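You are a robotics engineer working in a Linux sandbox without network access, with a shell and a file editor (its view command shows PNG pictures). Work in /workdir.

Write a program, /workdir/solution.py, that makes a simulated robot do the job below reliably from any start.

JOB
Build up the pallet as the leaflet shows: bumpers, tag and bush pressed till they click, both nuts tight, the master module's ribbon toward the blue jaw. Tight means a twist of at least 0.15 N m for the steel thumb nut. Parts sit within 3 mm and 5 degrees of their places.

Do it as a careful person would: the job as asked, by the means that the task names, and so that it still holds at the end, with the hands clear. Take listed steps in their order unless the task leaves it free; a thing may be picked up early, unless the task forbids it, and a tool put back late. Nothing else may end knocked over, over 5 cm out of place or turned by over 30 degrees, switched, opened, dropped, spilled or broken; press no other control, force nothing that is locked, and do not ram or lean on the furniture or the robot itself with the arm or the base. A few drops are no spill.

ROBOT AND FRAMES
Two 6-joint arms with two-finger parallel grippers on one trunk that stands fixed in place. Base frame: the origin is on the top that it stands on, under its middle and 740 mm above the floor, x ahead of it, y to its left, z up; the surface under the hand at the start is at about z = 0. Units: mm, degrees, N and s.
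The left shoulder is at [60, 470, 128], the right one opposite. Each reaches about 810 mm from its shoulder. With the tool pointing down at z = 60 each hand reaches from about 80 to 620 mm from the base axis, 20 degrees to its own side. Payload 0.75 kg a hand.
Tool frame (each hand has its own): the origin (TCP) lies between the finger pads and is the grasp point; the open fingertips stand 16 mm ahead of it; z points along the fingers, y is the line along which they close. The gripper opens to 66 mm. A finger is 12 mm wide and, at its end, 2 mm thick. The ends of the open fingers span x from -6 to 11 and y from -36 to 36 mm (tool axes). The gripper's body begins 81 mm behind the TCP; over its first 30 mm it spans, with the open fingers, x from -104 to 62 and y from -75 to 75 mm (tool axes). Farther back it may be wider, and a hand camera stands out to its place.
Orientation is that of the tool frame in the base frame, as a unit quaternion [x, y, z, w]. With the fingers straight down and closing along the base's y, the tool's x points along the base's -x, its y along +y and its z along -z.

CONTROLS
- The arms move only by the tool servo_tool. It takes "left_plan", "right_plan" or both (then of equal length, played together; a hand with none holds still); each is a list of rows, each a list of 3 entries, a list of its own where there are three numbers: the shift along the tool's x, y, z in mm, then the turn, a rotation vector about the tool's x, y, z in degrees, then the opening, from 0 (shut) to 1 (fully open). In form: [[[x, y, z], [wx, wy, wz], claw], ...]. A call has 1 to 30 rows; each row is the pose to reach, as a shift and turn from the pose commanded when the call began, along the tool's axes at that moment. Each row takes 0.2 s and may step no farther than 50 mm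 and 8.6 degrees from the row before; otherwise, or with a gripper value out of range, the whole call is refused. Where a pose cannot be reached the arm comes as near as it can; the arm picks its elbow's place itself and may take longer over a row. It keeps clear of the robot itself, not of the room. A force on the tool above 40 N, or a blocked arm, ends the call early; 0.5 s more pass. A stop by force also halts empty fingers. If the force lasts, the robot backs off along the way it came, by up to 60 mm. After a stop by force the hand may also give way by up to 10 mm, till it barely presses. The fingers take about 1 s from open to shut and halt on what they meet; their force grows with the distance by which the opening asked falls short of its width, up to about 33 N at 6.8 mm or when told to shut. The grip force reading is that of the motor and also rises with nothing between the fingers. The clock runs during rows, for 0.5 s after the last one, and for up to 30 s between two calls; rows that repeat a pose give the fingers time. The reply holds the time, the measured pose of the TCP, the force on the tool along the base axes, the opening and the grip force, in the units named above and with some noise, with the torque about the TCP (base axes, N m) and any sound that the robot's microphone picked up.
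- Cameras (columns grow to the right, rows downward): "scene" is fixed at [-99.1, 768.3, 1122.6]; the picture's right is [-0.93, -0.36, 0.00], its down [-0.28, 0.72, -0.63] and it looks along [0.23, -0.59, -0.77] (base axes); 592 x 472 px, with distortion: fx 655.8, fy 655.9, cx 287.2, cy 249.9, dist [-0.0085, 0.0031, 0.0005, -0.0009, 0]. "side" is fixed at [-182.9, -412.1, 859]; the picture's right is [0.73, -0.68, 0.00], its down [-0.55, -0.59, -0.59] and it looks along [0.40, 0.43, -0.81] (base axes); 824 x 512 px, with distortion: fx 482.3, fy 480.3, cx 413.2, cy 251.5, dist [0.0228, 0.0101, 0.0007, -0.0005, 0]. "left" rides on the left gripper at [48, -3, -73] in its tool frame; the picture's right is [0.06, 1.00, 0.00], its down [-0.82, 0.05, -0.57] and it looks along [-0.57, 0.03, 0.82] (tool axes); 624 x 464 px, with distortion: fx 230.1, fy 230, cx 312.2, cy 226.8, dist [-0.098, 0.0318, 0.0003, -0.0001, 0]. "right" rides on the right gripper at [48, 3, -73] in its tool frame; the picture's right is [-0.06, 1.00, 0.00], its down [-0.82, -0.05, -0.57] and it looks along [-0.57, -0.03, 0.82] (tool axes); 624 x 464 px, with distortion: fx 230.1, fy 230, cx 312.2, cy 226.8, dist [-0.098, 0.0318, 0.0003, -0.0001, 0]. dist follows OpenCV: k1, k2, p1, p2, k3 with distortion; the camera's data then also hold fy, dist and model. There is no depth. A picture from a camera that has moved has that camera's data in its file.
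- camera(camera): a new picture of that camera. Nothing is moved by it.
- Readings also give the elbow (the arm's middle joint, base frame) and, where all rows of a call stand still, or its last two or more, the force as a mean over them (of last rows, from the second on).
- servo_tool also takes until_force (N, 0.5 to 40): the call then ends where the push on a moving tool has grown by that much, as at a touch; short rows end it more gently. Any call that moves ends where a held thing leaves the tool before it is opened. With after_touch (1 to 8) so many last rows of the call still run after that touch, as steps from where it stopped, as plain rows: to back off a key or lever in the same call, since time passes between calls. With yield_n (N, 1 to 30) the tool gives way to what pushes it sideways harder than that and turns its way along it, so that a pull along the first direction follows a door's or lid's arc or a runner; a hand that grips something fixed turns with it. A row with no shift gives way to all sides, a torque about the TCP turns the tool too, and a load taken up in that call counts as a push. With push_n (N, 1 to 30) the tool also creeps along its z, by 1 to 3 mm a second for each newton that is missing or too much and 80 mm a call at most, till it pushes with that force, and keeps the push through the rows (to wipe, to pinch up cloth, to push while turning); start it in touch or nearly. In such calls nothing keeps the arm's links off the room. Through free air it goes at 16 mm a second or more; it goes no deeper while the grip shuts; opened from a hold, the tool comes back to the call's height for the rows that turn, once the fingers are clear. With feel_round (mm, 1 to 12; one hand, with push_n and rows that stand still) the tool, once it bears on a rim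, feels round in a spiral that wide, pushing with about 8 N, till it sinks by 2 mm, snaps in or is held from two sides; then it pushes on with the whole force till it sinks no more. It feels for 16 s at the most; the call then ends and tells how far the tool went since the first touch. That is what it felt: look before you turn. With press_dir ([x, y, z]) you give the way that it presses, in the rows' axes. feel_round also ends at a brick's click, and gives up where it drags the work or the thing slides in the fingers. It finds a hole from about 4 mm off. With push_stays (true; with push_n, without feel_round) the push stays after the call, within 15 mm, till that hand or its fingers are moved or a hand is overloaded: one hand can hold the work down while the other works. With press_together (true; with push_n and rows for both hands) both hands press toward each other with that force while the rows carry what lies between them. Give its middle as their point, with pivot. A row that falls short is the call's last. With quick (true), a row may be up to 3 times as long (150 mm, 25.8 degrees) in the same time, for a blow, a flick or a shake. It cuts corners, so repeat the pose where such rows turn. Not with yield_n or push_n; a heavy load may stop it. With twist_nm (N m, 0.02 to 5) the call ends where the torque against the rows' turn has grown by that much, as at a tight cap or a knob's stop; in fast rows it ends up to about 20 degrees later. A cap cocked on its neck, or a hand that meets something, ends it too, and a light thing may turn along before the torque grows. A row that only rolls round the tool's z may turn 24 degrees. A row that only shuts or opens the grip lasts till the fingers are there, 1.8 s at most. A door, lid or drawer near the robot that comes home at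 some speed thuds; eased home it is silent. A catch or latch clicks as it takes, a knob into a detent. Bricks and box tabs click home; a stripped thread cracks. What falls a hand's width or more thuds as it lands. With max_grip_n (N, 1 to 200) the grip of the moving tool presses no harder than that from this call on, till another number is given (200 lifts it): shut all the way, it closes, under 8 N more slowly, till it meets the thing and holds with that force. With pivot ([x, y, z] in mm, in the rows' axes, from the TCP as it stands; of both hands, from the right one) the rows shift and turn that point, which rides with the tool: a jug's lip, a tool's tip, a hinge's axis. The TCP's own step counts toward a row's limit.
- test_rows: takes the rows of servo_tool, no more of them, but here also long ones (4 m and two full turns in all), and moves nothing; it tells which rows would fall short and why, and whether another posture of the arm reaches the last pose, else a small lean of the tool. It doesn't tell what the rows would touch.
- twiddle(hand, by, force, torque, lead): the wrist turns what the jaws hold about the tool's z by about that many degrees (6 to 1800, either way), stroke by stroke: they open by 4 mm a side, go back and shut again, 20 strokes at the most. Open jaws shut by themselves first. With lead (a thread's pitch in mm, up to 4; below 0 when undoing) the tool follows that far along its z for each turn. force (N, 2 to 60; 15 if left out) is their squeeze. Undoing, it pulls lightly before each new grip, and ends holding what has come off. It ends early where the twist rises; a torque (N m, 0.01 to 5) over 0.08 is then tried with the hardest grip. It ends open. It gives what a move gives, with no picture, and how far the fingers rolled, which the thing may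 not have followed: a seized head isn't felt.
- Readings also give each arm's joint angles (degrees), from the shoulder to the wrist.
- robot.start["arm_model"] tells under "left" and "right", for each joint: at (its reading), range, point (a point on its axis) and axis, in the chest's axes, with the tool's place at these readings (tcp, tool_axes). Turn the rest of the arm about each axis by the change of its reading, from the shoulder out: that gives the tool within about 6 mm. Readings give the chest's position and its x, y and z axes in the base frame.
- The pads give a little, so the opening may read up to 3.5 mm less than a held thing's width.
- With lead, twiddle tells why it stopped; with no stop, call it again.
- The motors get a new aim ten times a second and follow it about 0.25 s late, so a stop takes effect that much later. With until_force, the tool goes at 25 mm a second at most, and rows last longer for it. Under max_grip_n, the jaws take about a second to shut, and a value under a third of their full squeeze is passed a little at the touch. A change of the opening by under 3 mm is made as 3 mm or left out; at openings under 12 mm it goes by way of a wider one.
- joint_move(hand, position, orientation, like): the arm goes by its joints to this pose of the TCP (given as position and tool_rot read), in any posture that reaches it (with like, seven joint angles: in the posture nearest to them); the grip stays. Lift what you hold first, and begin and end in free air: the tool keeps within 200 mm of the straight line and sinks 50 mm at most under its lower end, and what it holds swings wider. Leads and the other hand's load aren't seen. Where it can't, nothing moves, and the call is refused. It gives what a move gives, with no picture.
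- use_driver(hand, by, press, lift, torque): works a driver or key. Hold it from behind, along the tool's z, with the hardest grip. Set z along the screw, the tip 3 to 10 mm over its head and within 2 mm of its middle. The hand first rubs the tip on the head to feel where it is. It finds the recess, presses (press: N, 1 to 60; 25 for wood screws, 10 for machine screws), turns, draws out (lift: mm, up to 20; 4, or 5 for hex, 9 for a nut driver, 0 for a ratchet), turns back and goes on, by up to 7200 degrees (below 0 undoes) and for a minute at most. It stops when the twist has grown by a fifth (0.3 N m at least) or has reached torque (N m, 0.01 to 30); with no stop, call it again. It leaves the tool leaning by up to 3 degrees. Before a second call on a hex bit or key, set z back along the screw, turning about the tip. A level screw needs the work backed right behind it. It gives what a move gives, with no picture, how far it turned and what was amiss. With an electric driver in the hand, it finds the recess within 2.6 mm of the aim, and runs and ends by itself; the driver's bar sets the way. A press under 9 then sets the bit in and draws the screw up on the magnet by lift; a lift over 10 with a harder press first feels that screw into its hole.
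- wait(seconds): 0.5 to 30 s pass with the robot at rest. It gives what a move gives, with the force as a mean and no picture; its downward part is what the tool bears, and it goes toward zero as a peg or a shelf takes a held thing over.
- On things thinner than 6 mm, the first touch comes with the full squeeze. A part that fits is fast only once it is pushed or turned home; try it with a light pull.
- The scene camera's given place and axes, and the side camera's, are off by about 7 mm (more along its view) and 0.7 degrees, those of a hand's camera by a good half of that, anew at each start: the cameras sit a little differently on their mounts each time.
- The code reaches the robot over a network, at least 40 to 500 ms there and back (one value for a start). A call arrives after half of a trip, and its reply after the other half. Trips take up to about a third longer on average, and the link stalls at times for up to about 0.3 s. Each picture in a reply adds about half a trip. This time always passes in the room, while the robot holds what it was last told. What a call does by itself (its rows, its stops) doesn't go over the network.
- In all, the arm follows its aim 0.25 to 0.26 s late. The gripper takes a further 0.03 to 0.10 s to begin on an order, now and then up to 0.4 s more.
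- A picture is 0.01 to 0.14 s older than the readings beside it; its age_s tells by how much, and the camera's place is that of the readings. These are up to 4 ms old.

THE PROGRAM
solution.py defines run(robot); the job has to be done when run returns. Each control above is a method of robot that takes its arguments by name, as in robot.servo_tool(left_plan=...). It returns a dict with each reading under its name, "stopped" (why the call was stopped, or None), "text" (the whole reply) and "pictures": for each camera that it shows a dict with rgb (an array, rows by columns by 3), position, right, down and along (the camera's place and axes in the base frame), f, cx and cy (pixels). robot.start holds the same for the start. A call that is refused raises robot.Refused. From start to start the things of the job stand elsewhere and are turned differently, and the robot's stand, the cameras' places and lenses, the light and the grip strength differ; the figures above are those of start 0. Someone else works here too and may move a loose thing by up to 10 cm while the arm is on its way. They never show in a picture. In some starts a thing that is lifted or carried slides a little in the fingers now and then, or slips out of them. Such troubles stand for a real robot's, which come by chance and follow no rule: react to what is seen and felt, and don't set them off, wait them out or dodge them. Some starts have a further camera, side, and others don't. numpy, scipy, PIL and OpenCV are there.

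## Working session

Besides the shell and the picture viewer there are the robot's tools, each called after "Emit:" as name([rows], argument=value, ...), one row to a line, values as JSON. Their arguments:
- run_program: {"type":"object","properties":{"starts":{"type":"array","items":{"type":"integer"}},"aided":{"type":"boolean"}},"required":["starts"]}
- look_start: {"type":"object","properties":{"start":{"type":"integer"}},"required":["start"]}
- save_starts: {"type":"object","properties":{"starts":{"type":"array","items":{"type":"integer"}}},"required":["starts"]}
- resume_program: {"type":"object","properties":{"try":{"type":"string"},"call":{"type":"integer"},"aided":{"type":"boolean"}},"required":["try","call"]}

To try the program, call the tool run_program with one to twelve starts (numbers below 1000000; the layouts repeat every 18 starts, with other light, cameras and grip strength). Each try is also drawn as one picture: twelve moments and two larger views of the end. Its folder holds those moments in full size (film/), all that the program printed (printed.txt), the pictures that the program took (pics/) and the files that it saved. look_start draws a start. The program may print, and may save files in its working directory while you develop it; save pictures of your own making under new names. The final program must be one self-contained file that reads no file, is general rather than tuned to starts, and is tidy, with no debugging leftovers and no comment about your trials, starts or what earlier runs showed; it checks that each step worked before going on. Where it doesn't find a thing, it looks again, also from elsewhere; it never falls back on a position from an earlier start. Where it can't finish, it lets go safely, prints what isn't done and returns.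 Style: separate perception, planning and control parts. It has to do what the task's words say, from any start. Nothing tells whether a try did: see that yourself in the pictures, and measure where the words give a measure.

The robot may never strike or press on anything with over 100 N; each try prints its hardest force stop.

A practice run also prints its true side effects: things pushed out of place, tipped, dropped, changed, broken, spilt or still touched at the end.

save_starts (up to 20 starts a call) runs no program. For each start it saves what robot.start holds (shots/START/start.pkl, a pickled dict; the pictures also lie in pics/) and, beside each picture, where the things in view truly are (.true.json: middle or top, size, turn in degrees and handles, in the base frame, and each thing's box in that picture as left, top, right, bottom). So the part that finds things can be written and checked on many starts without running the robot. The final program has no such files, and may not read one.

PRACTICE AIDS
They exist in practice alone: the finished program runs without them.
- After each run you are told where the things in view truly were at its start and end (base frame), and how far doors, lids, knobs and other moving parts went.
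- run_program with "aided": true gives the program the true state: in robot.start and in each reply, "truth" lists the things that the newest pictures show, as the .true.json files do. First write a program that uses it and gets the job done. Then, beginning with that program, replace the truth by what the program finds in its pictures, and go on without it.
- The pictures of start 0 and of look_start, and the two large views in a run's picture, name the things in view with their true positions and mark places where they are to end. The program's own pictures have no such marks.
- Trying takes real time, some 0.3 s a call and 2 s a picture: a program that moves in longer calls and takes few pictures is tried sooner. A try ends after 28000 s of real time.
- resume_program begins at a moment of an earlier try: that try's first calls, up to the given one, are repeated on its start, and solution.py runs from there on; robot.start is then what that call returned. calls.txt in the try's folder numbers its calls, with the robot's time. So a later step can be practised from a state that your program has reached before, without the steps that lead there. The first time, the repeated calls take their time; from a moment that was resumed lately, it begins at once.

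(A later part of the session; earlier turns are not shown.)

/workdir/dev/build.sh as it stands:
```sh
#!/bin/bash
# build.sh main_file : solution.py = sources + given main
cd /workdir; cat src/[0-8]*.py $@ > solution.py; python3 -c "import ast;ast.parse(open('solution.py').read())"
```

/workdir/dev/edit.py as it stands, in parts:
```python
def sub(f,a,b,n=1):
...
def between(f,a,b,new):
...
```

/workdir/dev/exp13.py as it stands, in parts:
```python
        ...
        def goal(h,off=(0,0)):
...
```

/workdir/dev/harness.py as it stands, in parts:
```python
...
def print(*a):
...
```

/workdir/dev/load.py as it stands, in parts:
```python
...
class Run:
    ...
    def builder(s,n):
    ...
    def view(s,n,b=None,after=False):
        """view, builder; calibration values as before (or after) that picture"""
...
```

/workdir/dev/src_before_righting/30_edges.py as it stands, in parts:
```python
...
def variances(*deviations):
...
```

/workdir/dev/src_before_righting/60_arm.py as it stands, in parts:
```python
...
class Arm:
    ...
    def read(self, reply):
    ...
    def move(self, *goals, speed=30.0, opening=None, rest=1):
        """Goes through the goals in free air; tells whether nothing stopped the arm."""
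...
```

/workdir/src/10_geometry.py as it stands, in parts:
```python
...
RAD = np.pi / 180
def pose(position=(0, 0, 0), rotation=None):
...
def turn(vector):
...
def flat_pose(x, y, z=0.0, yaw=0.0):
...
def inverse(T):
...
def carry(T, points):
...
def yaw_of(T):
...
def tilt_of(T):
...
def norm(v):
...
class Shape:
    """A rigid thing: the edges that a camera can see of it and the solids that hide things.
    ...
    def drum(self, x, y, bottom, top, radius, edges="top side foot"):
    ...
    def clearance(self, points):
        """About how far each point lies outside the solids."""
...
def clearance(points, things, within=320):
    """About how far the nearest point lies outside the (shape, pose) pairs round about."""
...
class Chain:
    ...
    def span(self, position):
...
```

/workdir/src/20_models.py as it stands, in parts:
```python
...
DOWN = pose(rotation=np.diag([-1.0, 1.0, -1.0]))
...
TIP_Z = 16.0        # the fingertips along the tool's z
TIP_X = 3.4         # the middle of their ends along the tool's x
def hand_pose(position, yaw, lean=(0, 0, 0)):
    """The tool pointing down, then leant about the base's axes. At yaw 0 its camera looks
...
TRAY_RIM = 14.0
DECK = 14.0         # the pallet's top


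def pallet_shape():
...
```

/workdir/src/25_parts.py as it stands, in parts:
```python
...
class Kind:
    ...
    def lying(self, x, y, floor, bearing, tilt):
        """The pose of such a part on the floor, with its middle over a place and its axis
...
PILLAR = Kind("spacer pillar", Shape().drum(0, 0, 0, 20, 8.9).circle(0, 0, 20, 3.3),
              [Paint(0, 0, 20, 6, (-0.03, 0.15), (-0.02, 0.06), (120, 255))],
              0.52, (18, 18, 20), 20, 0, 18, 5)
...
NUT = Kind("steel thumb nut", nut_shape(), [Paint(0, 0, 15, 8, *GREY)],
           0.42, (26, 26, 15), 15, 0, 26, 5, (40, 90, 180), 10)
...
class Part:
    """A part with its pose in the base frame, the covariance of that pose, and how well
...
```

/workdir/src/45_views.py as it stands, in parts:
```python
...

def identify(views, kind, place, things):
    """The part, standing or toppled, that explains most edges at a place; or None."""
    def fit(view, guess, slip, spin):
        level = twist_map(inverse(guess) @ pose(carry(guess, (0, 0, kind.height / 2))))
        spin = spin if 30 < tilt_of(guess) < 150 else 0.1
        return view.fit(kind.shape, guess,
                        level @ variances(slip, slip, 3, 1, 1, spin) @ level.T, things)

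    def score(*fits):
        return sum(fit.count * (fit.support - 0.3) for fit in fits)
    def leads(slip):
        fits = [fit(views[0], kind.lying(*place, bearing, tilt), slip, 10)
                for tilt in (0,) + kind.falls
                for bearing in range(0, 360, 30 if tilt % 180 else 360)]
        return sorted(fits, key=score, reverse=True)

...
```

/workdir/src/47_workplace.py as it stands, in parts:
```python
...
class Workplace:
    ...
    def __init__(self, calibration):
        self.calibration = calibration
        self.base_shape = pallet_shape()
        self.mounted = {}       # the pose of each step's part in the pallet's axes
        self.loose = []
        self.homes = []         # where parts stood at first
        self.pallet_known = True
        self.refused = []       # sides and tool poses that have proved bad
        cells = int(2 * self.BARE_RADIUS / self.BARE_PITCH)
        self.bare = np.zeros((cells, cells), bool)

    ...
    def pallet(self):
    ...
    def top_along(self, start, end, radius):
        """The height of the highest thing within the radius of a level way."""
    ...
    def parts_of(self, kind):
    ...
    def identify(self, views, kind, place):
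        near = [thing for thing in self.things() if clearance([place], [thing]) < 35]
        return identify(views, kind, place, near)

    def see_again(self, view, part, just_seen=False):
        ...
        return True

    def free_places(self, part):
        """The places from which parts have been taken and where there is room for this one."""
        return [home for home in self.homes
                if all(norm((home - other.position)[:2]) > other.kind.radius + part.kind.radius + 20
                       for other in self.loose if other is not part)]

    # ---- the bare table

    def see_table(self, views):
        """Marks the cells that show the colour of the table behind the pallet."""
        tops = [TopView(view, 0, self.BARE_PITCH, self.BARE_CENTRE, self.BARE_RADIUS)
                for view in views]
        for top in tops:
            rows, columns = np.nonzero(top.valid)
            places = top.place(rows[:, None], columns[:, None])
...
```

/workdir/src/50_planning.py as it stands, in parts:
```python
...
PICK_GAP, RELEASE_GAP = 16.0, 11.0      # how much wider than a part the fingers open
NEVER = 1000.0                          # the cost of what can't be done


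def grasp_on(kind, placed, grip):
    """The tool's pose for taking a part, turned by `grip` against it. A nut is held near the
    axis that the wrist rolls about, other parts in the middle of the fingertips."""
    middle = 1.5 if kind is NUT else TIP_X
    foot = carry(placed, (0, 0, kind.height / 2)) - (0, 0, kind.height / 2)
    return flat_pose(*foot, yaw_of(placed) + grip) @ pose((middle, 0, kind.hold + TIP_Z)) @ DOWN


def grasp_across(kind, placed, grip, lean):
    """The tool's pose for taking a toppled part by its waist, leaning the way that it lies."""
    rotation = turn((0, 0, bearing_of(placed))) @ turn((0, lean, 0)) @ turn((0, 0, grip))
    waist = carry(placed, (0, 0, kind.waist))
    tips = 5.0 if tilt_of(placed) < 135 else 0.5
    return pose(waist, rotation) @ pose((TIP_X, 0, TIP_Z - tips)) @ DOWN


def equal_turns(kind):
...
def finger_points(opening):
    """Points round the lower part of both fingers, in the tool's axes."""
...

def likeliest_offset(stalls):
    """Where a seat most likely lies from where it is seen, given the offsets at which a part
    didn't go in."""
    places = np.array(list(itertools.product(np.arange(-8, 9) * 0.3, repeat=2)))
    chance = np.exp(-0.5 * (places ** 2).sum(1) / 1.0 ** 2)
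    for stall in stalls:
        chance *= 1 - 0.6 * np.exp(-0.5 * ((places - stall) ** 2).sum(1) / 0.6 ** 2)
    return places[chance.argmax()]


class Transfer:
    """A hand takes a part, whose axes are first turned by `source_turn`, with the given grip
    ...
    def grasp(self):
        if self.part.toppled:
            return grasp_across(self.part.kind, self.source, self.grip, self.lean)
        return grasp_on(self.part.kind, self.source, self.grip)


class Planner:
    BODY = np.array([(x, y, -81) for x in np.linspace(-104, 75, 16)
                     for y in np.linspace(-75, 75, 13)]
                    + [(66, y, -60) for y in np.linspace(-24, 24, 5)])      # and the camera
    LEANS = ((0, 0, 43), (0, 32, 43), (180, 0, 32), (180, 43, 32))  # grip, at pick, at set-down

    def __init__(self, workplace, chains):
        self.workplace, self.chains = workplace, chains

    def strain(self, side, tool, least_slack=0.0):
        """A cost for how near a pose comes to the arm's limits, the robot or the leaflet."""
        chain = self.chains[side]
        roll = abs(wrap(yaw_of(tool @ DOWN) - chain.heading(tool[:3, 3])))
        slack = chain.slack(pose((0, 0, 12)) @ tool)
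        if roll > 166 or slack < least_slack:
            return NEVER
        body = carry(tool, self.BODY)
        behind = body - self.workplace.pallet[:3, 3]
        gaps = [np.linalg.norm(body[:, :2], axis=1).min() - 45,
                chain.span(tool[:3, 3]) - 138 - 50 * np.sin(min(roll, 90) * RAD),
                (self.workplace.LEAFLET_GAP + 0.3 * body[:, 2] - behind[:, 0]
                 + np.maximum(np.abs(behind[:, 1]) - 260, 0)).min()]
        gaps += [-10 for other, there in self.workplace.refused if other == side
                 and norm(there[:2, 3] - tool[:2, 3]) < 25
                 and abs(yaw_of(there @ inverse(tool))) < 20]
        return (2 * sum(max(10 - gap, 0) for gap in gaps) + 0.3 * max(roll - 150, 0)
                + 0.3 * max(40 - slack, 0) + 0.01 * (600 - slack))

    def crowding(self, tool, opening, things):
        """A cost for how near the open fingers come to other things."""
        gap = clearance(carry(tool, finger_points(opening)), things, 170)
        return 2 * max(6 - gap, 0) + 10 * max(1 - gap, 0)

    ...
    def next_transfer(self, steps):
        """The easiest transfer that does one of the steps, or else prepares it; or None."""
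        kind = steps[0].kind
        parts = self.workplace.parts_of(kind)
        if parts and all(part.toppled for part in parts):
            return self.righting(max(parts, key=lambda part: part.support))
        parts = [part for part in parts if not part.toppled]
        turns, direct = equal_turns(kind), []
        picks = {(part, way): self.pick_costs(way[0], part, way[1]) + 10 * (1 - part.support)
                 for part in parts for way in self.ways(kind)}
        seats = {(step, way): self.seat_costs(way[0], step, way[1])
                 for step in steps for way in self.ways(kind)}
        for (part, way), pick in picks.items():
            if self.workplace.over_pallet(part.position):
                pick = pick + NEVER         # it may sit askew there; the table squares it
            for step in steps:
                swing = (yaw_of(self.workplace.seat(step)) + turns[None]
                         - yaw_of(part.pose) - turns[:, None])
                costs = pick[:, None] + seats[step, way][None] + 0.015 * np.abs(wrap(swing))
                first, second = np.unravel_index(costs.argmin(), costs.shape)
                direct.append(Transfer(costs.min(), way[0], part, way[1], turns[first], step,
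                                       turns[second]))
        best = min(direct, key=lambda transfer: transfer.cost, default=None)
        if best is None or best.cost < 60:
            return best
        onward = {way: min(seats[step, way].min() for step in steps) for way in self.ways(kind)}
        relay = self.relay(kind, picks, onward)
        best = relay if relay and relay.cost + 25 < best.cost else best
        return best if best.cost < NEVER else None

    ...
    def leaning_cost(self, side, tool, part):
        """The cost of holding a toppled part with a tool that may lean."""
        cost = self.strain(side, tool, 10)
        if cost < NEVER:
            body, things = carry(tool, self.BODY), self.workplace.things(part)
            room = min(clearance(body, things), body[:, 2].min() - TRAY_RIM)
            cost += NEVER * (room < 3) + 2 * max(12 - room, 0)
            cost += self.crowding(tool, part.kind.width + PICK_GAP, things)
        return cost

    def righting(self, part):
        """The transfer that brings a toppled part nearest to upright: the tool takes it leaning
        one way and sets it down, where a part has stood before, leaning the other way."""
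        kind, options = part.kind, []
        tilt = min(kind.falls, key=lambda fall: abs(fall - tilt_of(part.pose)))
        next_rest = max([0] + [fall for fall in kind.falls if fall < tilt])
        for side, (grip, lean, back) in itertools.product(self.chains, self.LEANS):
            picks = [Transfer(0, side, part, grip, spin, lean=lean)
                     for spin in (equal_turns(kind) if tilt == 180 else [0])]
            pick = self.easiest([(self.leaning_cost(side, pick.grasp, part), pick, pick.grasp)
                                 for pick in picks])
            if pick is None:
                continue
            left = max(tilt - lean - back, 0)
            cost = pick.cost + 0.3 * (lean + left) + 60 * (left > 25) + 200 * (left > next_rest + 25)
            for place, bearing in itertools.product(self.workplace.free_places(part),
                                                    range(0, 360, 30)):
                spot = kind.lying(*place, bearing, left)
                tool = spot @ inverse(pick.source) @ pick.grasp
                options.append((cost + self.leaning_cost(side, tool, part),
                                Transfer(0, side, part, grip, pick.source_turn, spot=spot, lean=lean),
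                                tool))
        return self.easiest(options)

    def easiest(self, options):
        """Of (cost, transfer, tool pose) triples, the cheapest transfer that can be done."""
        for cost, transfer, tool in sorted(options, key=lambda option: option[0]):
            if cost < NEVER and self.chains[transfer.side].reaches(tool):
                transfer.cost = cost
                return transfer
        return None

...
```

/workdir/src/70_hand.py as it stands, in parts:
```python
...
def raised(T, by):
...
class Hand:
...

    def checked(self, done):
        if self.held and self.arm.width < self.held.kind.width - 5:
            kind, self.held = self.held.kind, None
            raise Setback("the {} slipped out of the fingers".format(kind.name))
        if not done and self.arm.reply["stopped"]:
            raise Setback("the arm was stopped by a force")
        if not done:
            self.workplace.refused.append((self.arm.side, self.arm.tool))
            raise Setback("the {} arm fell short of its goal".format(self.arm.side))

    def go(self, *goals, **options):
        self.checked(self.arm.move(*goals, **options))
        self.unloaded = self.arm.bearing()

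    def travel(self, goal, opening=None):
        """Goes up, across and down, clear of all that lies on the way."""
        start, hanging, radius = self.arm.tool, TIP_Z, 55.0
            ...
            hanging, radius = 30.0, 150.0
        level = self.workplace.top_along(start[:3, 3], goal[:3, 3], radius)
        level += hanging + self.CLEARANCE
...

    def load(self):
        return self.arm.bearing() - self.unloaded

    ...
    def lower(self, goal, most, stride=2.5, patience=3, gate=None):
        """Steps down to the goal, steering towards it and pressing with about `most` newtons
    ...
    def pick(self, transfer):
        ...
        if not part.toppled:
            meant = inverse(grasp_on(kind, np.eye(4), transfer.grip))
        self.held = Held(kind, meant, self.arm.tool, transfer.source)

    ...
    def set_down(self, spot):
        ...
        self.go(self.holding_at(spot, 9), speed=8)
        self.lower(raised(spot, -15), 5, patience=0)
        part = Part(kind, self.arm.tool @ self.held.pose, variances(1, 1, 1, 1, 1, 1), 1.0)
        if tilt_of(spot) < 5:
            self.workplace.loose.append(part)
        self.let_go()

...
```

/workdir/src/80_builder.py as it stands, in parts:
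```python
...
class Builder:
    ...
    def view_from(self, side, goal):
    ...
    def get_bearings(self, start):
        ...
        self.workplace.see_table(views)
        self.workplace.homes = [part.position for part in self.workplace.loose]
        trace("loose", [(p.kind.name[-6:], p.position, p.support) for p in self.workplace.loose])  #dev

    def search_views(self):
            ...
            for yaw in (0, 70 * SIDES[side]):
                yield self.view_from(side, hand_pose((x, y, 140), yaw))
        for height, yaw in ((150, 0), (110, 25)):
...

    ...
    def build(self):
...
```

View /tmp/b.png

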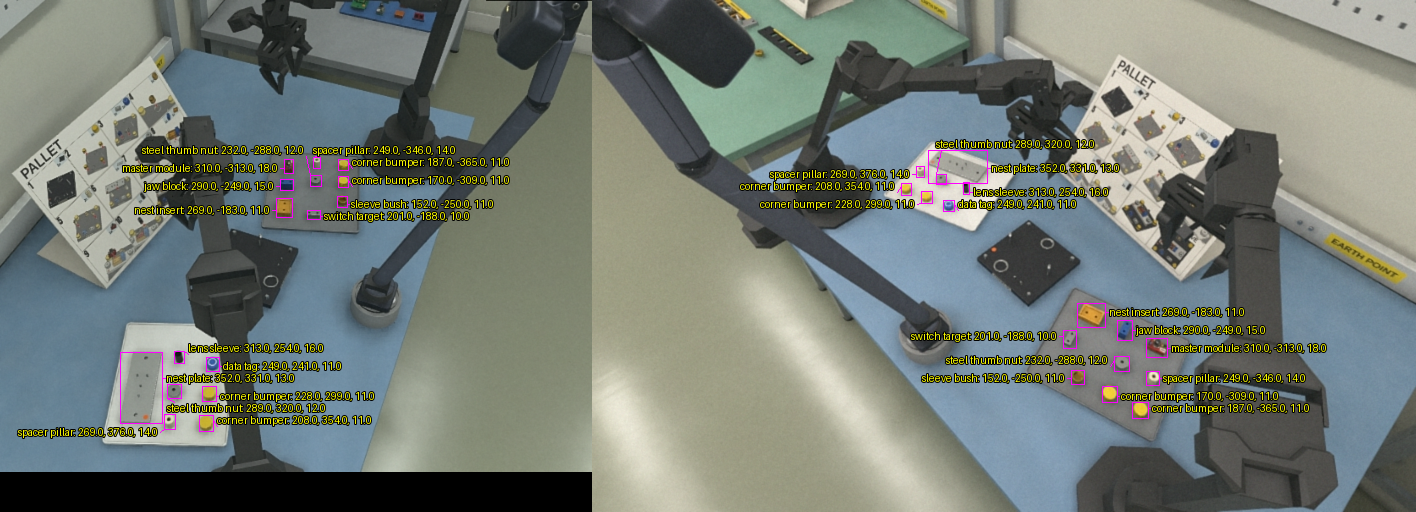

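```bash
cd /workdir && sed -n '/def clearance(self/,/^def clearance/p' src/10_geometry* && cat dev/edit.py && cat > /tmp/e.py <<'E'
exec(open('/workdir/dev/edit.py').read())
sub('20_models','''DECK = 14.0         # the pallet's top
''','''DECK = 14.0         # the pallet's top
MAST = Shape().drum(0, 0, 0, 58, 53).drum(0, 0, 58, 900, 36)      # the robot's trunk
''')
between('50_planning','def grasp_on(','def grasp_across(','''def grasp_on(kind, placed, grip, lean=0.0):
    """The tool's pose for taking a part, turned by `grip` against it. A nut is held near the
    axis that the wrist rolls about, other parts in the middle of the fingertips."""
    middle = 1.5 if kind is NUT else TIP_X
    foot = carry(placed, (0, 0, kind.height / 2)) - (0, 0, kind.height / 2)
    tips = pose((0, 0, kind.hold + 0.05 * abs(lean)), turn((0, lean, 0)) @ turn((0, 0, grip)))
    return flat_pose(*foot, yaw_of(placed)) @ tips @ pose((middle, 0, TIP_Z)) @ DOWN


''')
sub('50_planning','''def likeliest_offset(''','''def off_mast(tool):
    """The nearest pose at which the hand can turn any way without meeting the mast."""
    place = tool[:2, 3]
    return pose((*place * max(160 / norm(place) - 1, 0), 0)) @ tool


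def likeliest_offset(''')
sub('50_planning','''        if self.part.toppled:
            return grasp_across(self.part.kind, self.source, self.grip, self.lean)
        return grasp_on(self.part.kind, self.source, self.grip)
''','''        grasp = grasp_across if self.part.toppled else grasp_on
        return grasp(self.part.kind, self.source, self.grip, self.lean)
''')
sub('50_planning','''    LEANS = ((0, 0, 43), (0, 32, 43), (180, 0, 32), (180, 43, 32))  # grip, at pick, at set-down
''','''    # The grip, the lean at the pick and the most lean back at the set-down:
    RIGHTING = ((0, 0, 43), (0, 32, 43), (180, 0, 32), (180, 43, 32))
    LEANING = tuple(itertools.product((0, 180), (-34, -22, 22, 34), (43,)))
''')
between('50_planning','        body = carry(tool, self.BODY)\n        behind','        gaps += [-10','''        body = carry(tool, self.BODY)
        forearm = np.linspace(carry(tool, chain.wrist), chain.shoulder, 20)
        mast = min(MAST.clearance(body).min(), MAST.clearance(forearm).min() - 25)
        if mast < 2:
            return NEVER
        behind = body - self.workplace.pallet[:3, 3]
        gaps = [mast - 9, chain.span(tool[:3, 3]) - 138 - 50 * np.sin(min(roll, 90) * RAD),
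                (self.workplace.LEAFLET_GAP + 0.3 * body[:, 2] - behind[:, 0]
                 + np.maximum(np.abs(behind[:, 1]) - 260, 0)).min()]
''')
sub('50_planning','''clearance(carry(tool, finger_points(opening)), things, 170)''','''clearance(carry(tool, finger_points(opening)), things + [(MAST, pose())], 170)''')
sub('50_planning','''        parts = self.workplace.parts_of(kind)
        if parts and all(part.toppled for part in parts):
            return self.righting(max(parts, key=lambda part: part.support))
        parts = [part for part in parts if not part.toppled]
        turns, direct''','''        parts = sorted(self.workplace.parts_of(kind), key=lambda part: -part.support)
        standing = [part for part in parts if not part.toppled]
        transfer = self.plain_transfer(steps, standing) if standing else None
        return transfer or next(filter(None, map(self.leaning_transfer, parts)), None)

    def plain_transfer(self, steps, parts):
        """The easiest transfer of one of these parts with an upright tool, or None."""
        kind = steps[0].kind
        turns, direct''')
sub('50_planning','''        """The easiest transfer that does one of the steps, or else prepares it; or None."""
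        kind = steps[0].kind
        parts = sorted(self.workplace.parts_of(kind), key''','''        """The easiest transfer that does one of the steps, or else prepares it; or None."""
        parts = sorted(self.workplace.parts_of(steps[0].kind), key''')
sub('50_planning','''        best = min(direct, key=lambda transfer: transfer.cost, default=None)
        if best is None or best.cost < 60:
''','''        best = min(direct, key=lambda transfer: transfer.cost)
        if best.cost < 60:
''')
between('50_planning','    def righting(','    def easiest(','''    def leaning_transfer(self, part):
        """The easiest transfer with a leaning tool to where a part has stood before, or None.
        A toppled part is taken leaning one way and set down leaning the other way."""
        kind, options, tilt = part.kind, [], tilt_of(part.pose) * part.toppled
        next_rest = max([0] + [fall for fall in kind.falls if fall < tilt - 10])
        spins = [0] if 10 < tilt < 170 else equal_turns(kind)
        leans = self.RIGHTING if part.toppled else self.LEANING
        for side, (grip, lean, back) in itertools.product(self.chains, leans):
            picks = [Transfer(0, side, part, grip, spin, lean=lean) for spin in spins]
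            pick = self.easiest([(self.leaning_cost(side, pick.grasp, part), pick, pick.grasp)
                                 for pick in picks])
            if pick is None:
                continue
            left = max(tilt - lean - back, 0)
            cost = (pick.cost + 0.3 * (abs(lean) + left) + 60 * (left > 25)
                    + 200 * (left > next_rest + 25))
            for place, bearing in self.workplace.free_places(part):
                spot = kind.lying(*place, bearing, left)
                tool = spot @ inverse(pick.source) @ pick.grasp
                transfer = Transfer(0, side, part, grip, pick.source_turn, spot=spot, lean=lean)
                options.append((cost + self.leaning_cost(side, tool, part), transfer, tool))
        return self.easiest(options)

''')
sub('50_planning','"""The cost of holding a toppled part with a tool that may lean."""','"""The cost of holding a part with a tool that may lean."""')
between('47_workplace','    def free_places(','    # ---- the bare table','''    def free_places(self, part):
        """Places and yaws that have room for this part, because parts were taken from there."""
        kind, others = part.kind, [other for other in self.loose if other is not part]
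        if kind.period:
            return [(home.position, yaw_of(home.pose) + flip) for home in self.homes
                    if home.kind is kind for flip in (0, 180)]
        return [(home.position, yaw) for home in self.homes for yaw in range(0, 360, 30)
                if all(norm((home.position - other.position)[:2])
                       > other.kind.radius + kind.radius + 20 for other in others)]

''')
sub('47_workplace','self.homes = []         # where parts stood at first','self.homes = []         # the parts as they stood at first')
sub('80_builder','self.workplace.homes = [part.position for part in self.workplace.loose]','self.workplace.homes = list(self.workplace.loose)')
sub('80_builder','''                yield self.view_from(side, hand_pose((x, y, 140), yaw))''','''                yield self.view_from(side, off_mast(hand_pose((x, y, 140), yaw)))''')
sub('47_workplace','''        return identify(views, kind, place, near)
''','''        part = identify(views, kind, place, near, (0,) + kind.falls, 1)
        if part is None and len(views) > 1:     # it may be propped against something
            part = identify(views, kind, place, near, (20, 65, 115, 135, 155), 7)
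        return part
''')
sub('45_views','''def identify(views, kind, place, things):
    """The part, standing or toppled, that explains most edges at a place; or None."""''','''def identify(views, kind, place, things, tilts, sway):
    """The part that explains most edges at a place, or None. It lies within about `sway`
    degrees of one of the tilts."""''')
sub('45_views','''        spin = spin if 30 < tilt_of(guess) < 150 else 0.1''','''        spin = spin if 10 < tilt_of(guess) < 170 else 0.1''')
sub('45_views','variances(slip, slip, 3, 1, 1, spin)','variances(slip, slip, 3, sway, sway, spin)')
sub('45_views','''                for tilt in (0,) + kind.falls
                for bearing''','''                for tilt in tilts for bearing''')
sub('70_hand','def checked(self, done):','def checked(self, done, goal=None):')
sub('70_hand','self.workplace.refused.append((self.arm.side, self.arm.tool))','self.workplace.refused.append((self.arm.side, self.arm.tool if goal is None else goal))')
sub('70_hand','self.checked(self.arm.move(*goals, **options))','self.checked(self.arm.move(*goals, **options), goals[-1])')
between('70_hand','        level = self.workplace.top_along(start','    def load(','''        way = [start] + [off_mast(T) for T in (start, goal) if norm(T[:2, 3]) < 160] + [goal]
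        level = hanging + self.CLEARANCE + max(self.workplace.top_along(a[:3, 3], b[:3, 3], radius)
                                               for a, b in zip(way, way[1:]))
        way = [raised(T, max(level - T[2, 3], 0)) for T in way]
        if start[2, 3] < level - 4:
            self.go(way[0], speed=20, rest=0)
        self.go(*way[1:], speed=36, opening=opening)
        if level > goal[2, 3]:
            self.go(goal, speed=20)

''')
sub('70_hand','grasp_on(kind, np.eye(4), transfer.grip))','grasp_on(kind, np.eye(4), transfer.grip, transfer.lean))')
sub('70_hand','''        self.lower(raised(spot, -15), 5, patience=0)
        part = Part(kind, self.arm.tool @ self.held.pose, variances(1, 1, 1, 1, 1, 1), 1.0)
        if tilt_of(spot) < 5:
            self.workplace.loose.append(part)
''','''        self.lower(raised(spot, 3), 10, patience=1)
        self.lower(raised(spot, -15), 5, patience=0)
        placed = self.arm.tool @ self.held.pose
        if tilt_of(spot) < 5:
            placed = flat_pose(*placed[:2, 3], min(placed[2, 3], spot[2, 3] + 2), yaw_of(placed))
            self.workplace.loose.append(Part(kind, placed, variances(1, 1, 1, 1, 1, 1), 1.0))
''')
sub('50_planning','''    return pose((*place * max(160 / norm(place) - 1, 0), 0)) @ tool''','''    return pose((*place * max(TURNING_ROOM / norm(place) - 1, 0), 0)) @ tool''')
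sub('50_planning','''NEVER = 1000.0 ''','''TURNING_ROOM = 160.0                    # between the mast's axis and a hand that turns
NEVER = 1000.0 ''')
sub('70_hand','''        way = [start] + [off_mast(T) for T in (start, goal) if norm(T[:2, 3]) < 160] + [goal]
''','''        way = [start, *(off_mast(T) for T in (start, goal) if norm(T[:2, 3]) < TURNING_ROOM), goal]
''')
E
python3 /tmp/e.py; grep -n "def pose" -A8 src/10_geometry*; cat dev/resume.py; cat dev/harness.py | head -120
```

```text
    def clearance(self, points):
        """About how far each point lies outside the solids."""
        gap = np.full(len(points), np.inf)
        for x, y, bottom, top, radius in self.drums:
            sideways = np.hypot(points[:, 0] - x, points[:, 1] - y) - radius
            gap = np.minimum(gap, np.maximum.reduce([sideways, points[:, 2] - top,
                                                     bottom - points[:, 2]]))
        for planes in self.hulls:
            gap = np.minimum(gap, (points @ planes[:, :3].T + planes[:, 3]).max(1))
        return gap


def clearance(points, things, within=320):
def sub(f,a,b,n=1):
    f='/workdir/src/'+f if '/' not in f else f
    s=open(f).read(); assert a in s,(f,a); open(f,'w').write(s.replace(a,b,n))
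def between(f,a,b,new):
    f='/workdir/src/'+f
    s=open(f).read(); i=s.index(a); j=s.index(b,i) if b else len(s); open(f,'w').write(s[:i]+new+s[j:])
15:def pose(position=(0, 0, 0), rotation=None):
16-    T = np.eye(4)
17-    T[:3, 3] = position
18-    if rotation is not None:
19-        T[:3, :3] = rotation
20-    return T
21-
22-
23-def turn(vector):
import sys,pickle,base64,subprocess
d,n=sys.argv[1],int(sys.argv[2]); S=pickle.load(open(f'/workdir/runs/{d}/states.pkl','rb'))
open('/tmp/resume_part.py','w').write('\nRESUME=(%d,%r)\n'%(n,base64.b64encode(S[n]).decode()))
subprocess.run(['/workdir/dev/build.sh','dev/harness.py','/tmp/resume_part.py']+sys.argv[3:])


import pickle, time, io, base64, zlib, traceback
np.set_printoptions(precision=1, suppress=True, linewidth=250)
ROBOT = None
def fmt(a):
    if isinstance(a, (float, np.floating)): return '%.2f' % a
    if isinstance(a, np.ndarray): return '[' + ' '.join('%.1f' % v for v in a.ravel()) + ']'
    if isinstance(a, (list, tuple)): return '(' + ' '.join(fmt(v) for v in a) + ')' if len(a) else ''
    return str(a)
def trace(*a):
    if ROBOT is not None and hasattr(ROBOT, 'log'):
        ROBOT.lines.append('%d %s' % (ROBOT.n, ' '.join(fmt(v) for v in a)))
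def extra_keys(r):
    return {k: v for k, v in r.items() if not k.startswith(('left_', 'right_', 'chest', 'left j', 'right j')) and k not in ('text', 'pictures', 'truth', 'time') and v is not None}
def things(r):
    t = r.get('truth') or []
    return t['things'] if isinstance(t, dict) else t
class Logged:
    def __init__(s, robot, n=0):
        s.r = robot; s.start = robot.start; s.Refused = robot.Refused; s.log = []; s.lines = []; s.n = n; s.truth = []
    def __getattr__(s, name):
        f = getattr(s.r, name)
        def g(**k):
            s.n += 1
            r = f(**k); light = dict(r)
            light['pictures'] = {c: {a: b for a, b in p.items() if a != 'rgb'} for c, p in (r.get('pictures') or {}).items()}
            s.log.append(dict(n=s.n, call=name, args=k, reply=light))
            if name == 'camera': s.truth = things(r)
            e = {a: b for a, b in extra_keys(r).items() if (a != 'heard' or 'snap' not in str(b)) and not a.startswith(('stops so','stopped in'))}
            if e and name != 'camera': trace('REPLY', name, e)
            return r
        return g
    def note(s, **k): s.log[-1].update(k)
    def save(s):
        pickle.dump(s.log, open('log.pkl', 'wb')); open('trace.txt', 'w').write('\n'.join(s.lines) + '\n')
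def dump_state(b):
    steps = [t for st in b.stages for t in st]
    class P(pickle.Pickler):
        def persistent_id(s, o):
            if o is ROBOT: return ('robot',)
            if o is b.stages: return ('stages',)
            if isinstance(o, Kind): return ('kind', o.name)
            if isinstance(o, Step): return ('step', steps.index(o))
            if o is b.workplace.base_shape: return ('base',)
            if isinstance(o, type) and globals().get(o.__name__) is o: return ('class', o.__name__)
    f = io.BytesIO(); P(f).dump(b); return f.getvalue()
def load_state(data, robot):
    stages = leaflet(); steps = [t for st in stages for t in st]
    class U(pickle.Unpickler):
        def persistent_load(s, p):
            return {'robot': lambda: robot, 'stages': lambda: stages, 'kind': lambda: [k for k in KINDS if k.name == p[1]][0],
                    'step': lambda: steps[p[1]], 'base': pallet_shape, 'class': lambda: globals()[p[1]]}[p[0]]()
    return U(io.BytesIO(data)).load()
STATES = {}
def checkpoint(what, *a):
    if what == 'state':
        STATES[ROBOT.n] = zlib.compress(dump_state(a[0])); trace('STATE')
    elif ROBOT.truth:
        hand, step = a; p = hand.workplace.seat(step)[:3, 3]
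        c = [t for t in ROBOT.truth if t['name'] == step.kind.name]
        if c:
            t = min(c, key=lambda t: norm(np.array(t['centre'][:2]) - p[:2]))
            trace('TRUTH', np.array(t['centre'][:2]) - p[:2], t['foot_top_z'], t['tilt'], t['yaw'])
RESUME = None
def experiment(builder): builder.build()
real_run = run
def run(robot):
    global ROBOT
    ROBOT = Logged(robot, RESUME[0] if RESUME else 0)
    try:
        if RESUME:
            b = load_state(zlib.decompress(base64.b64decode(RESUME[1])), ROBOT)
            try: experiment(b)
            except (Setback,DeadEnd) as e: print('Giving up', e)
            b.withdraw(); print('done', len(b.done))
        else: real_run(ROBOT)
    except Exception:
        trace(traceback.format_exc()); print(traceback.format_exc()[-600:])
    finally:
        ROBOT.save(); pickle.dump(STATES, open('states.pkl', 'wb'))
import builtins
def print(*a):
    trace('PRINT', *a); builtins.print(*a)Traceback (most recent call last):
  File "/tmp/e.py", line 2, in <module>
    sub('20_models','''DECK = 14.0         # the pallet's top
    ~~~^^^^^^^^^^^^^^^^^^^^^^^^^^^^^^^^^^^^^^^^^^^^^^^^^^^^^^
    ''','''DECK = 14.0         # the pallet's top
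    ^^^^^^^^^^^^^^^^^^^^^^^^^^^^^^^^^^^^^^^^^^^^^
    MAST = Shape().drum(0, 0, 0, 58, 53).drum(0, 0, 58, 900, 36)      # the robot's trunk
    ^^^^^^^^^^^^^^^^^^^^^^^^^^^^^^^^^^^^^^^^^^^^^^^^^^^^^^^^^^^^^^^^^^^^^^^^^^^^^^^^^^^^^
    ''')
    ^^^^
  File "<string>", line 3, in sub
FileNotFoundError: [Errno 2] No such file or directory: '/workdir/src/20_models'
```

```bash
cd /workdir && cat > dev/edit.py <<'E'
def _path(f): return f if '/' in f else '/workdir/src/'+f+('' if f.endswith('.py') else '.py')
def sub(f,a,b,n=1):
    f=_path(f); s=open(f).read(); assert a in s,(f,a); open(f,'w').write(s.replace(a,b,n))
def between(f,a,b,new):
    f=_path(f); s=open(f).read(); i=s.index(a); j=s.index(b,i) if b else len(s); open(f,'w').write(s[:i]+new+s[j:])
E
rm -rf /tmp/src_bak; cp -r src /tmp/src_bak; python3 /tmp/e.py && cat > /tmp/q.py <<'E'
exec(open('/workdir/dev/load.py').read())
R=Run('031_start28'); b=R.builder(332)
w=b.workplace; w.homes=[Part(PILLAR,pose(h),None,1) for h in w.homes]
print([(p.kind.name,p.position) for p in w.loose])
steps=[s for s in b.stages[4] if s not in b.done]
t0=time.time(); t=b.planner.next_transfer(steps); print(time.time()-t0)
print(t.side,t.cost,t.grip,t.lean,t.source_turn,t.spot,t.grasp,sep='\n')
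R=Run('031_start31')
vs=[]; b=R.builder(449)
for n in (449,451,453): v,_=R.view(n,b); vs.append(v)
VERBOSE=True
t0=time.time(); p=b.workplace.identify(vs,NUT,np.array([245.5,-88,3])); print(time.time()-t0,p and (p.position,tilt_of(p.pose)))
w=b.workplace; w.homes=[Part(PILLAR,pose(h),None,1) for h in w.homes]; w.loose.append(p)
t=b.planner.leaning_transfer(p); print(t.side,t.cost,t.grip,t.lean,t.source_turn,tilt_of(t.spot),t.grasp,sep='\n')
E
OMP_NUM_THREADS=1 python3 /tmp/q.py
```

```text
[('spacer pillar', array([ 67.89, -35.62,   1.59])), ('jaw block', array([ 322.31, -233.28,    4.1 ])), ('steel thumb nut', array([ 252.89, -240.  ,    0.55])), ('nest insert', array([ 335.89, -164.51,    4.93])), ('master module', array([ 308.24, -297.44,    6.8 ])), ('nest plate', array([332.9 , 348.93,   4.56])), ('lens sleeve', array([263.74, 295.99,   2.33])), ('steel thumb nut', array([271.58, 365.88,   4.86]))]
1.9466125965118408
right
16.31711450373257
0
34
315
[[  -1.     -0.      0.    188.24]
 [   0.     -1.      0.   -228.62]
 [   0.      0.      1.      2.15]
 [   0.      0.      0.      1.  ]]
[[ -0.59   0.71  -0.4   76.21]
 [  0.59   0.71   0.4  -43.94]
 [  0.56   0.    -0.83  19.66]
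 [  0.     0.     0.     1.  ]]
identify [242.4 -89.2 3.0] 0.44 0.00 (69 62 70) (0.49 0.30 0.44) 7.52
  bores 1.20
identify [243.1 -90.0 3.0] 120.44 83.52 (80 72 78) (0.65 0.47 0.59) 20.85
  bores 0.30
9.627435684204102 (array([243.1 , -90.03,  11.83]), np.float64(120.44473867607472))
right
103.497529127647
0
0
0
77.44473867607472
[[ -0.11  -0.99   0.   243.77]
 [ -0.99   0.11   0.   -84.51]
 [  0.     0.    -1.    29.06]
 [  0.     0.     0.     1.  ]]
```

```bash
cd /workdir && cat > dev/exp_homes.py <<'E'

def experiment(b):
    w=b.workplace; w.homes=[Part(PILLAR,pose(h),None,1) for h in w.homes]
    b.stages=b.stages[:STAGES]; b.build()
STAGES=5
E
python3 dev/resume.py 031_start28 331 dev/exp_homes.py; cat dev/build.sh; head -3 runs/031_start28/calls.txt
```

```text
#!/bin/bash
# build.sh main_file : solution.py = sources + given main
cd /workdir; cat src/[0-8]*.py $@ > solution.py; python3 -c "import ast;ast.parse(open('solution.py').read())"
1 4.0 s servo_tool
2 7.5 s servo_tool
3 7.5 s camera
```

Emit:
resume_program(try="031_start28", call=331, aided=true)

```text
start 28: the program ran to its end; ended at 593 s after 81 calls; force stops 0; side effects: none; picture: runs/032_start28/film.png
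truly, at the start (base frame, mm): switch target middle [271.0, -140.0, 10.0], turned -11.0 degrees; spacer pillar middle [278.0, 423.0, 14.0], turned -97.0 degrees; spacer pillar middle [238.0, -302.0, 14.0], turned -101.0 degrees; nest plate middle [332.0, 346.0, 13.0], turned -97.0 degrees; nest insert middle [333.0, -168.0, 11.0], turned -101.0 degrees; jaw block middle [320.0, -237.0, 15.0], turned -101.0 degrees; master module middle [306.0, -302.0, 18.0], turned 79.0 degrees; lens sleeve middle [262.0, 294.0, 16.0], turned -97.0 degrees; corner bumper middle [214.0, 431.0, 11.0], turned -97.0 degrees; corner bumper middle [174.0, -289.0, 11.0], turned -101.0 degrees; corner bumper middle [207.0, 373.0, 11.0], turned -97.0 degrees; corner bumper middle [186.0, -232.0, 11.0], turned -101.0 degrees; steel thumb nut middle [271.0, 363.0, 12.0], turned -97.0 degrees; steel thumb nut middle [250.0, -243.0, 12.0], turned -101.0 degrees; data tag middle [199.0, 312.0, 11.0], turned -97.0 degrees; sleeve bush middle [198.0, -171.0, 11.0], turned -101.0 degrees
truly, at the end (base frame, mm): switch target middle [167.0, 24.0, 20.0], turned -90.0 degrees; spacer pillar middle [225.0, -8.0, 24.0], turned -97.0 degrees; spacer pillar middle [225.0, 108.0, 24.0], turned 157.0 degrees; nest plate middle [332.0, 346.0, 13.0], turned -97.0 degrees; nest insert middle [333.0, -168.0, 11.0], turned -101.0 degrees; jaw block middle [320.0, -237.0, 15.0], turned -101.0 degrees; master module middle [306.0, -302.0, 18.0], turned 79.0 degrees; lens sleeve middle [262.0, 294.0, 16.0], turned -97.0 degrees; corner bumper middle [291.0, 116.0, 21.0], turned -55.0 degrees; corner bumper middle [159.0, -16.0, 21.0], turned -102.0 degrees; corner bumper middle [159.0, 116.0, 21.0], turned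 37.0 degrees; corner bumper middle [291.0, -16.0, 21.0], turned -101.0 degrees; steel thumb nut middle [271.0, 363.0, 12.0], turned -97.0 degrees; steel thumb nut middle [250.0, -243.0, 12.0], turned -101.0 degrees; data tag middle [167.0, 76.0, 21.0], turned -112.0 degrees; sleeve bush middle [283.0, 50.0, 21.0], turned -103.0 degrees
done 9
```

```bash
cd /workdir && sed -i 's/^STAGES=5/STAGES=7/' dev/exp_homes.py && python3 dev/resume.py 031_start31 393 dev/exp_homes.py; python3 dev/tr.py 032_start28 331 420 centre,press,still | cut -c1-250 | head -24
```

```text
331 ===== right (relay [188.2 -228.6]) [67.9 -35.6 1.6] 16.32
335 again spacer pillar .94 58 [-1.2 2.1 .2 .2 1 0]
337 again spacer pillar .89 74 [0 0 -.5 .4 .3 0]
338 low -.5 -.1 1.6 0 L0 | 1.3 -.9 -1.4 .1 L-1
340 closed 16.80 [-1.8 .8 -.1 .1 0 .3]
345 held (.72 .81) 80 [-3.4 -.2 -.8 -.3 5.7 0]
346 low .4 -.8 6.1 -.3 L0 | -1.3 .7 3 .3 L1 | 1.5 -1.2 .4 -.2 L1 | 1.5 -1.2 18.4 -.2 L1 | 2 -1.2 17.5 -.6 L8
352 ===== right (relay [142 -80]) [190.3 -229.8 4.2] 19.05
355 again spacer pillar .82 68 [2.5 -.9 1 0 -.2 0]
357 again spacer pillar .75 98 [.1 .2 .1 -.1 0 0]
358 low 1 -.4 2.7 -.4 L0 | -.7 .2 .4 .1 L1 | -.2 .3 -1.4 .1 L1
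361 closed 16.80 [0 -.3 1.1 -.1 -.2 -.1]
365 held (.56 .58) 105 [-.1 -.2 .7 -.5 -.7 0]
366 low .9 .1 6.1 .1 L0 | .2 -.4 3.1 .1 L-1 | .1 -.4 0 .1 L-1 | .1 -.4 18 .1 L-1 | .5 .6 15.4 0 L0 | .6 .8 15.2 -.1 L10
373 ===== left spacer pillar at (-58, 0) [142.6 -79.2 .2] 12.92
378 again spacer pillar .89 67 [-.5 1.5 .1 0 .5 0]
380 again spacer pillar .86 99 [.1 -.4 .9 .1 .5 0]
381 low 0 .6 1.4 -.1 L0 | -.5 .9 -2.3 0 L-0
383 closed 16.80 [.4 1.2 3 -.6 -.3 0]
386 held (.68 .70) 103 [.1 -.1 2.6 -.7 -.9 0]
389 low .9 .1 8.2 .2 L-0 | .6 .2 4.9 0 L1 | .1 .1 3.3 0 L1 | -.2 0 .4 0 L0 | -.1 .1 -.8 .1 L-1 | -.1 .1 36.5 .1 L-1 | -.2 -.2 32.6 0 L-0 | -.2 -.2 29.6 0 L-1 | -.2 -.4 26.4 0 L1 | -.4 .4 23.5 .1 L-1 | -.5 .4 20.7 -.2 L-0 | 0 -.4 17.4 -.3 L0 | 0 -.1 1
405 seated pillar [0 .3 .2]
410 at seat ((.90 61 [.4 0 1 .2 .1 0]) (.93 61 [.6 0 1.7 .2 .3 0]))
410 TRUTH [-2.2 -3.8] (14.00 34.00) 0 157.00
```

Emit:
resume_program(try="031_start31", call=393, aided=true)

```text
start 31: the program ran to its end; ended at 1112 s after 273 calls; force stops 0; side effects: none; picture: runs/033_start31/film.png
truly, at the start (base frame, mm): switch target middle [154.0, -146.0, 10.0], turned 0.0 degrees; spacer pillar middle [240.0, 345.0, 14.0], turned -77.0 degrees; spacer pillar middle [154.0, -311.0, 14.0], turned -90.0 degrees; nest plate middle [317.0, 291.0, 13.0], turned -77.0 degrees; nest insert middle [221.0, -160.0, 11.0], turned -90.0 degrees; jaw block middle [221.0, -230.0, 15.0], turned -90.0 degrees; master module middle [221.0, -297.0, 18.0], turned 90.0 degrees; lens sleeve middle [269.0, 219.0, 16.0], turned -77.0 degrees; corner bumper middle [177.0, 331.0, 11.0], turned -77.0 degrees; corner bumper middle [89.0, -311.0, 11.0], turned -90.0 degrees; corner bumper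 middle [189.0, 275.0, 11.0], turned -77.0 degrees; corner bumper middle [89.0, -253.0, 11.0], turned -90.0 degrees; steel thumb nut middle [253.0, 287.0, 12.0], turned -77.0 degrees; steel thumb nut middle [154.0, -251.0, 12.0], turned -90.0 degrees; data tag middle [203.0, 214.0, 11.0], turned -77.0 degrees; sleeve bush middle [89.0, -191.0, 11.0], turned -90.0 degrees
truly, at the end (base frame, mm): switch target middle [165.0, -25.0, 20.0], turned -91.0 degrees; spacer pillar middle [224.0, 58.0, 24.0], turned -79.0 degrees; spacer pillar middle [222.0, -58.0, 24.0], turned 179.0 degrees; nest plate middle [223.0, 0.0, 42.0], turned -91.0 degrees; nest insert middle [221.0, -160.0, 11.0], turned -90.0 degrees; jaw block middle [221.0, -230.0, 15.0], turned -90.0 degrees; master module middle [221.0, -297.0, 18.0], turned 90.0 degrees; lens sleeve middle [268.0, 219.0, 16.0], turned -77.0 degrees; corner bumper middle [290.0, 65.0, 21.0], turned -71.0 degrees; corner bumper middle [288.0, -67.0, 21.0], turned 149.0 degrees; corner bumper middle [158.0, 67.0, 21.0], turned -109.0 degrees; corner bumper middle [156.0, -65.0, 21.0], turned -90.0 degrees; steel thumb nut middle [224.0, 58.0, 49.0], turned -104.0 degrees; steel thumb nut middle [222.0, -58.0, 49.0], turned -72.0 degrees; data tag middle [166.0, 27.0, 21.0], turned -94.0 degrees; sleeve bush middle [281.0, -1.0, 21.0], turned -91.0 degrees
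Trying again: the steel thumb nut isn't where it was seen
done 12
```

```bash
cd /workdir && dev/build.sh dev/harness.py
```

```text
(no output)
```

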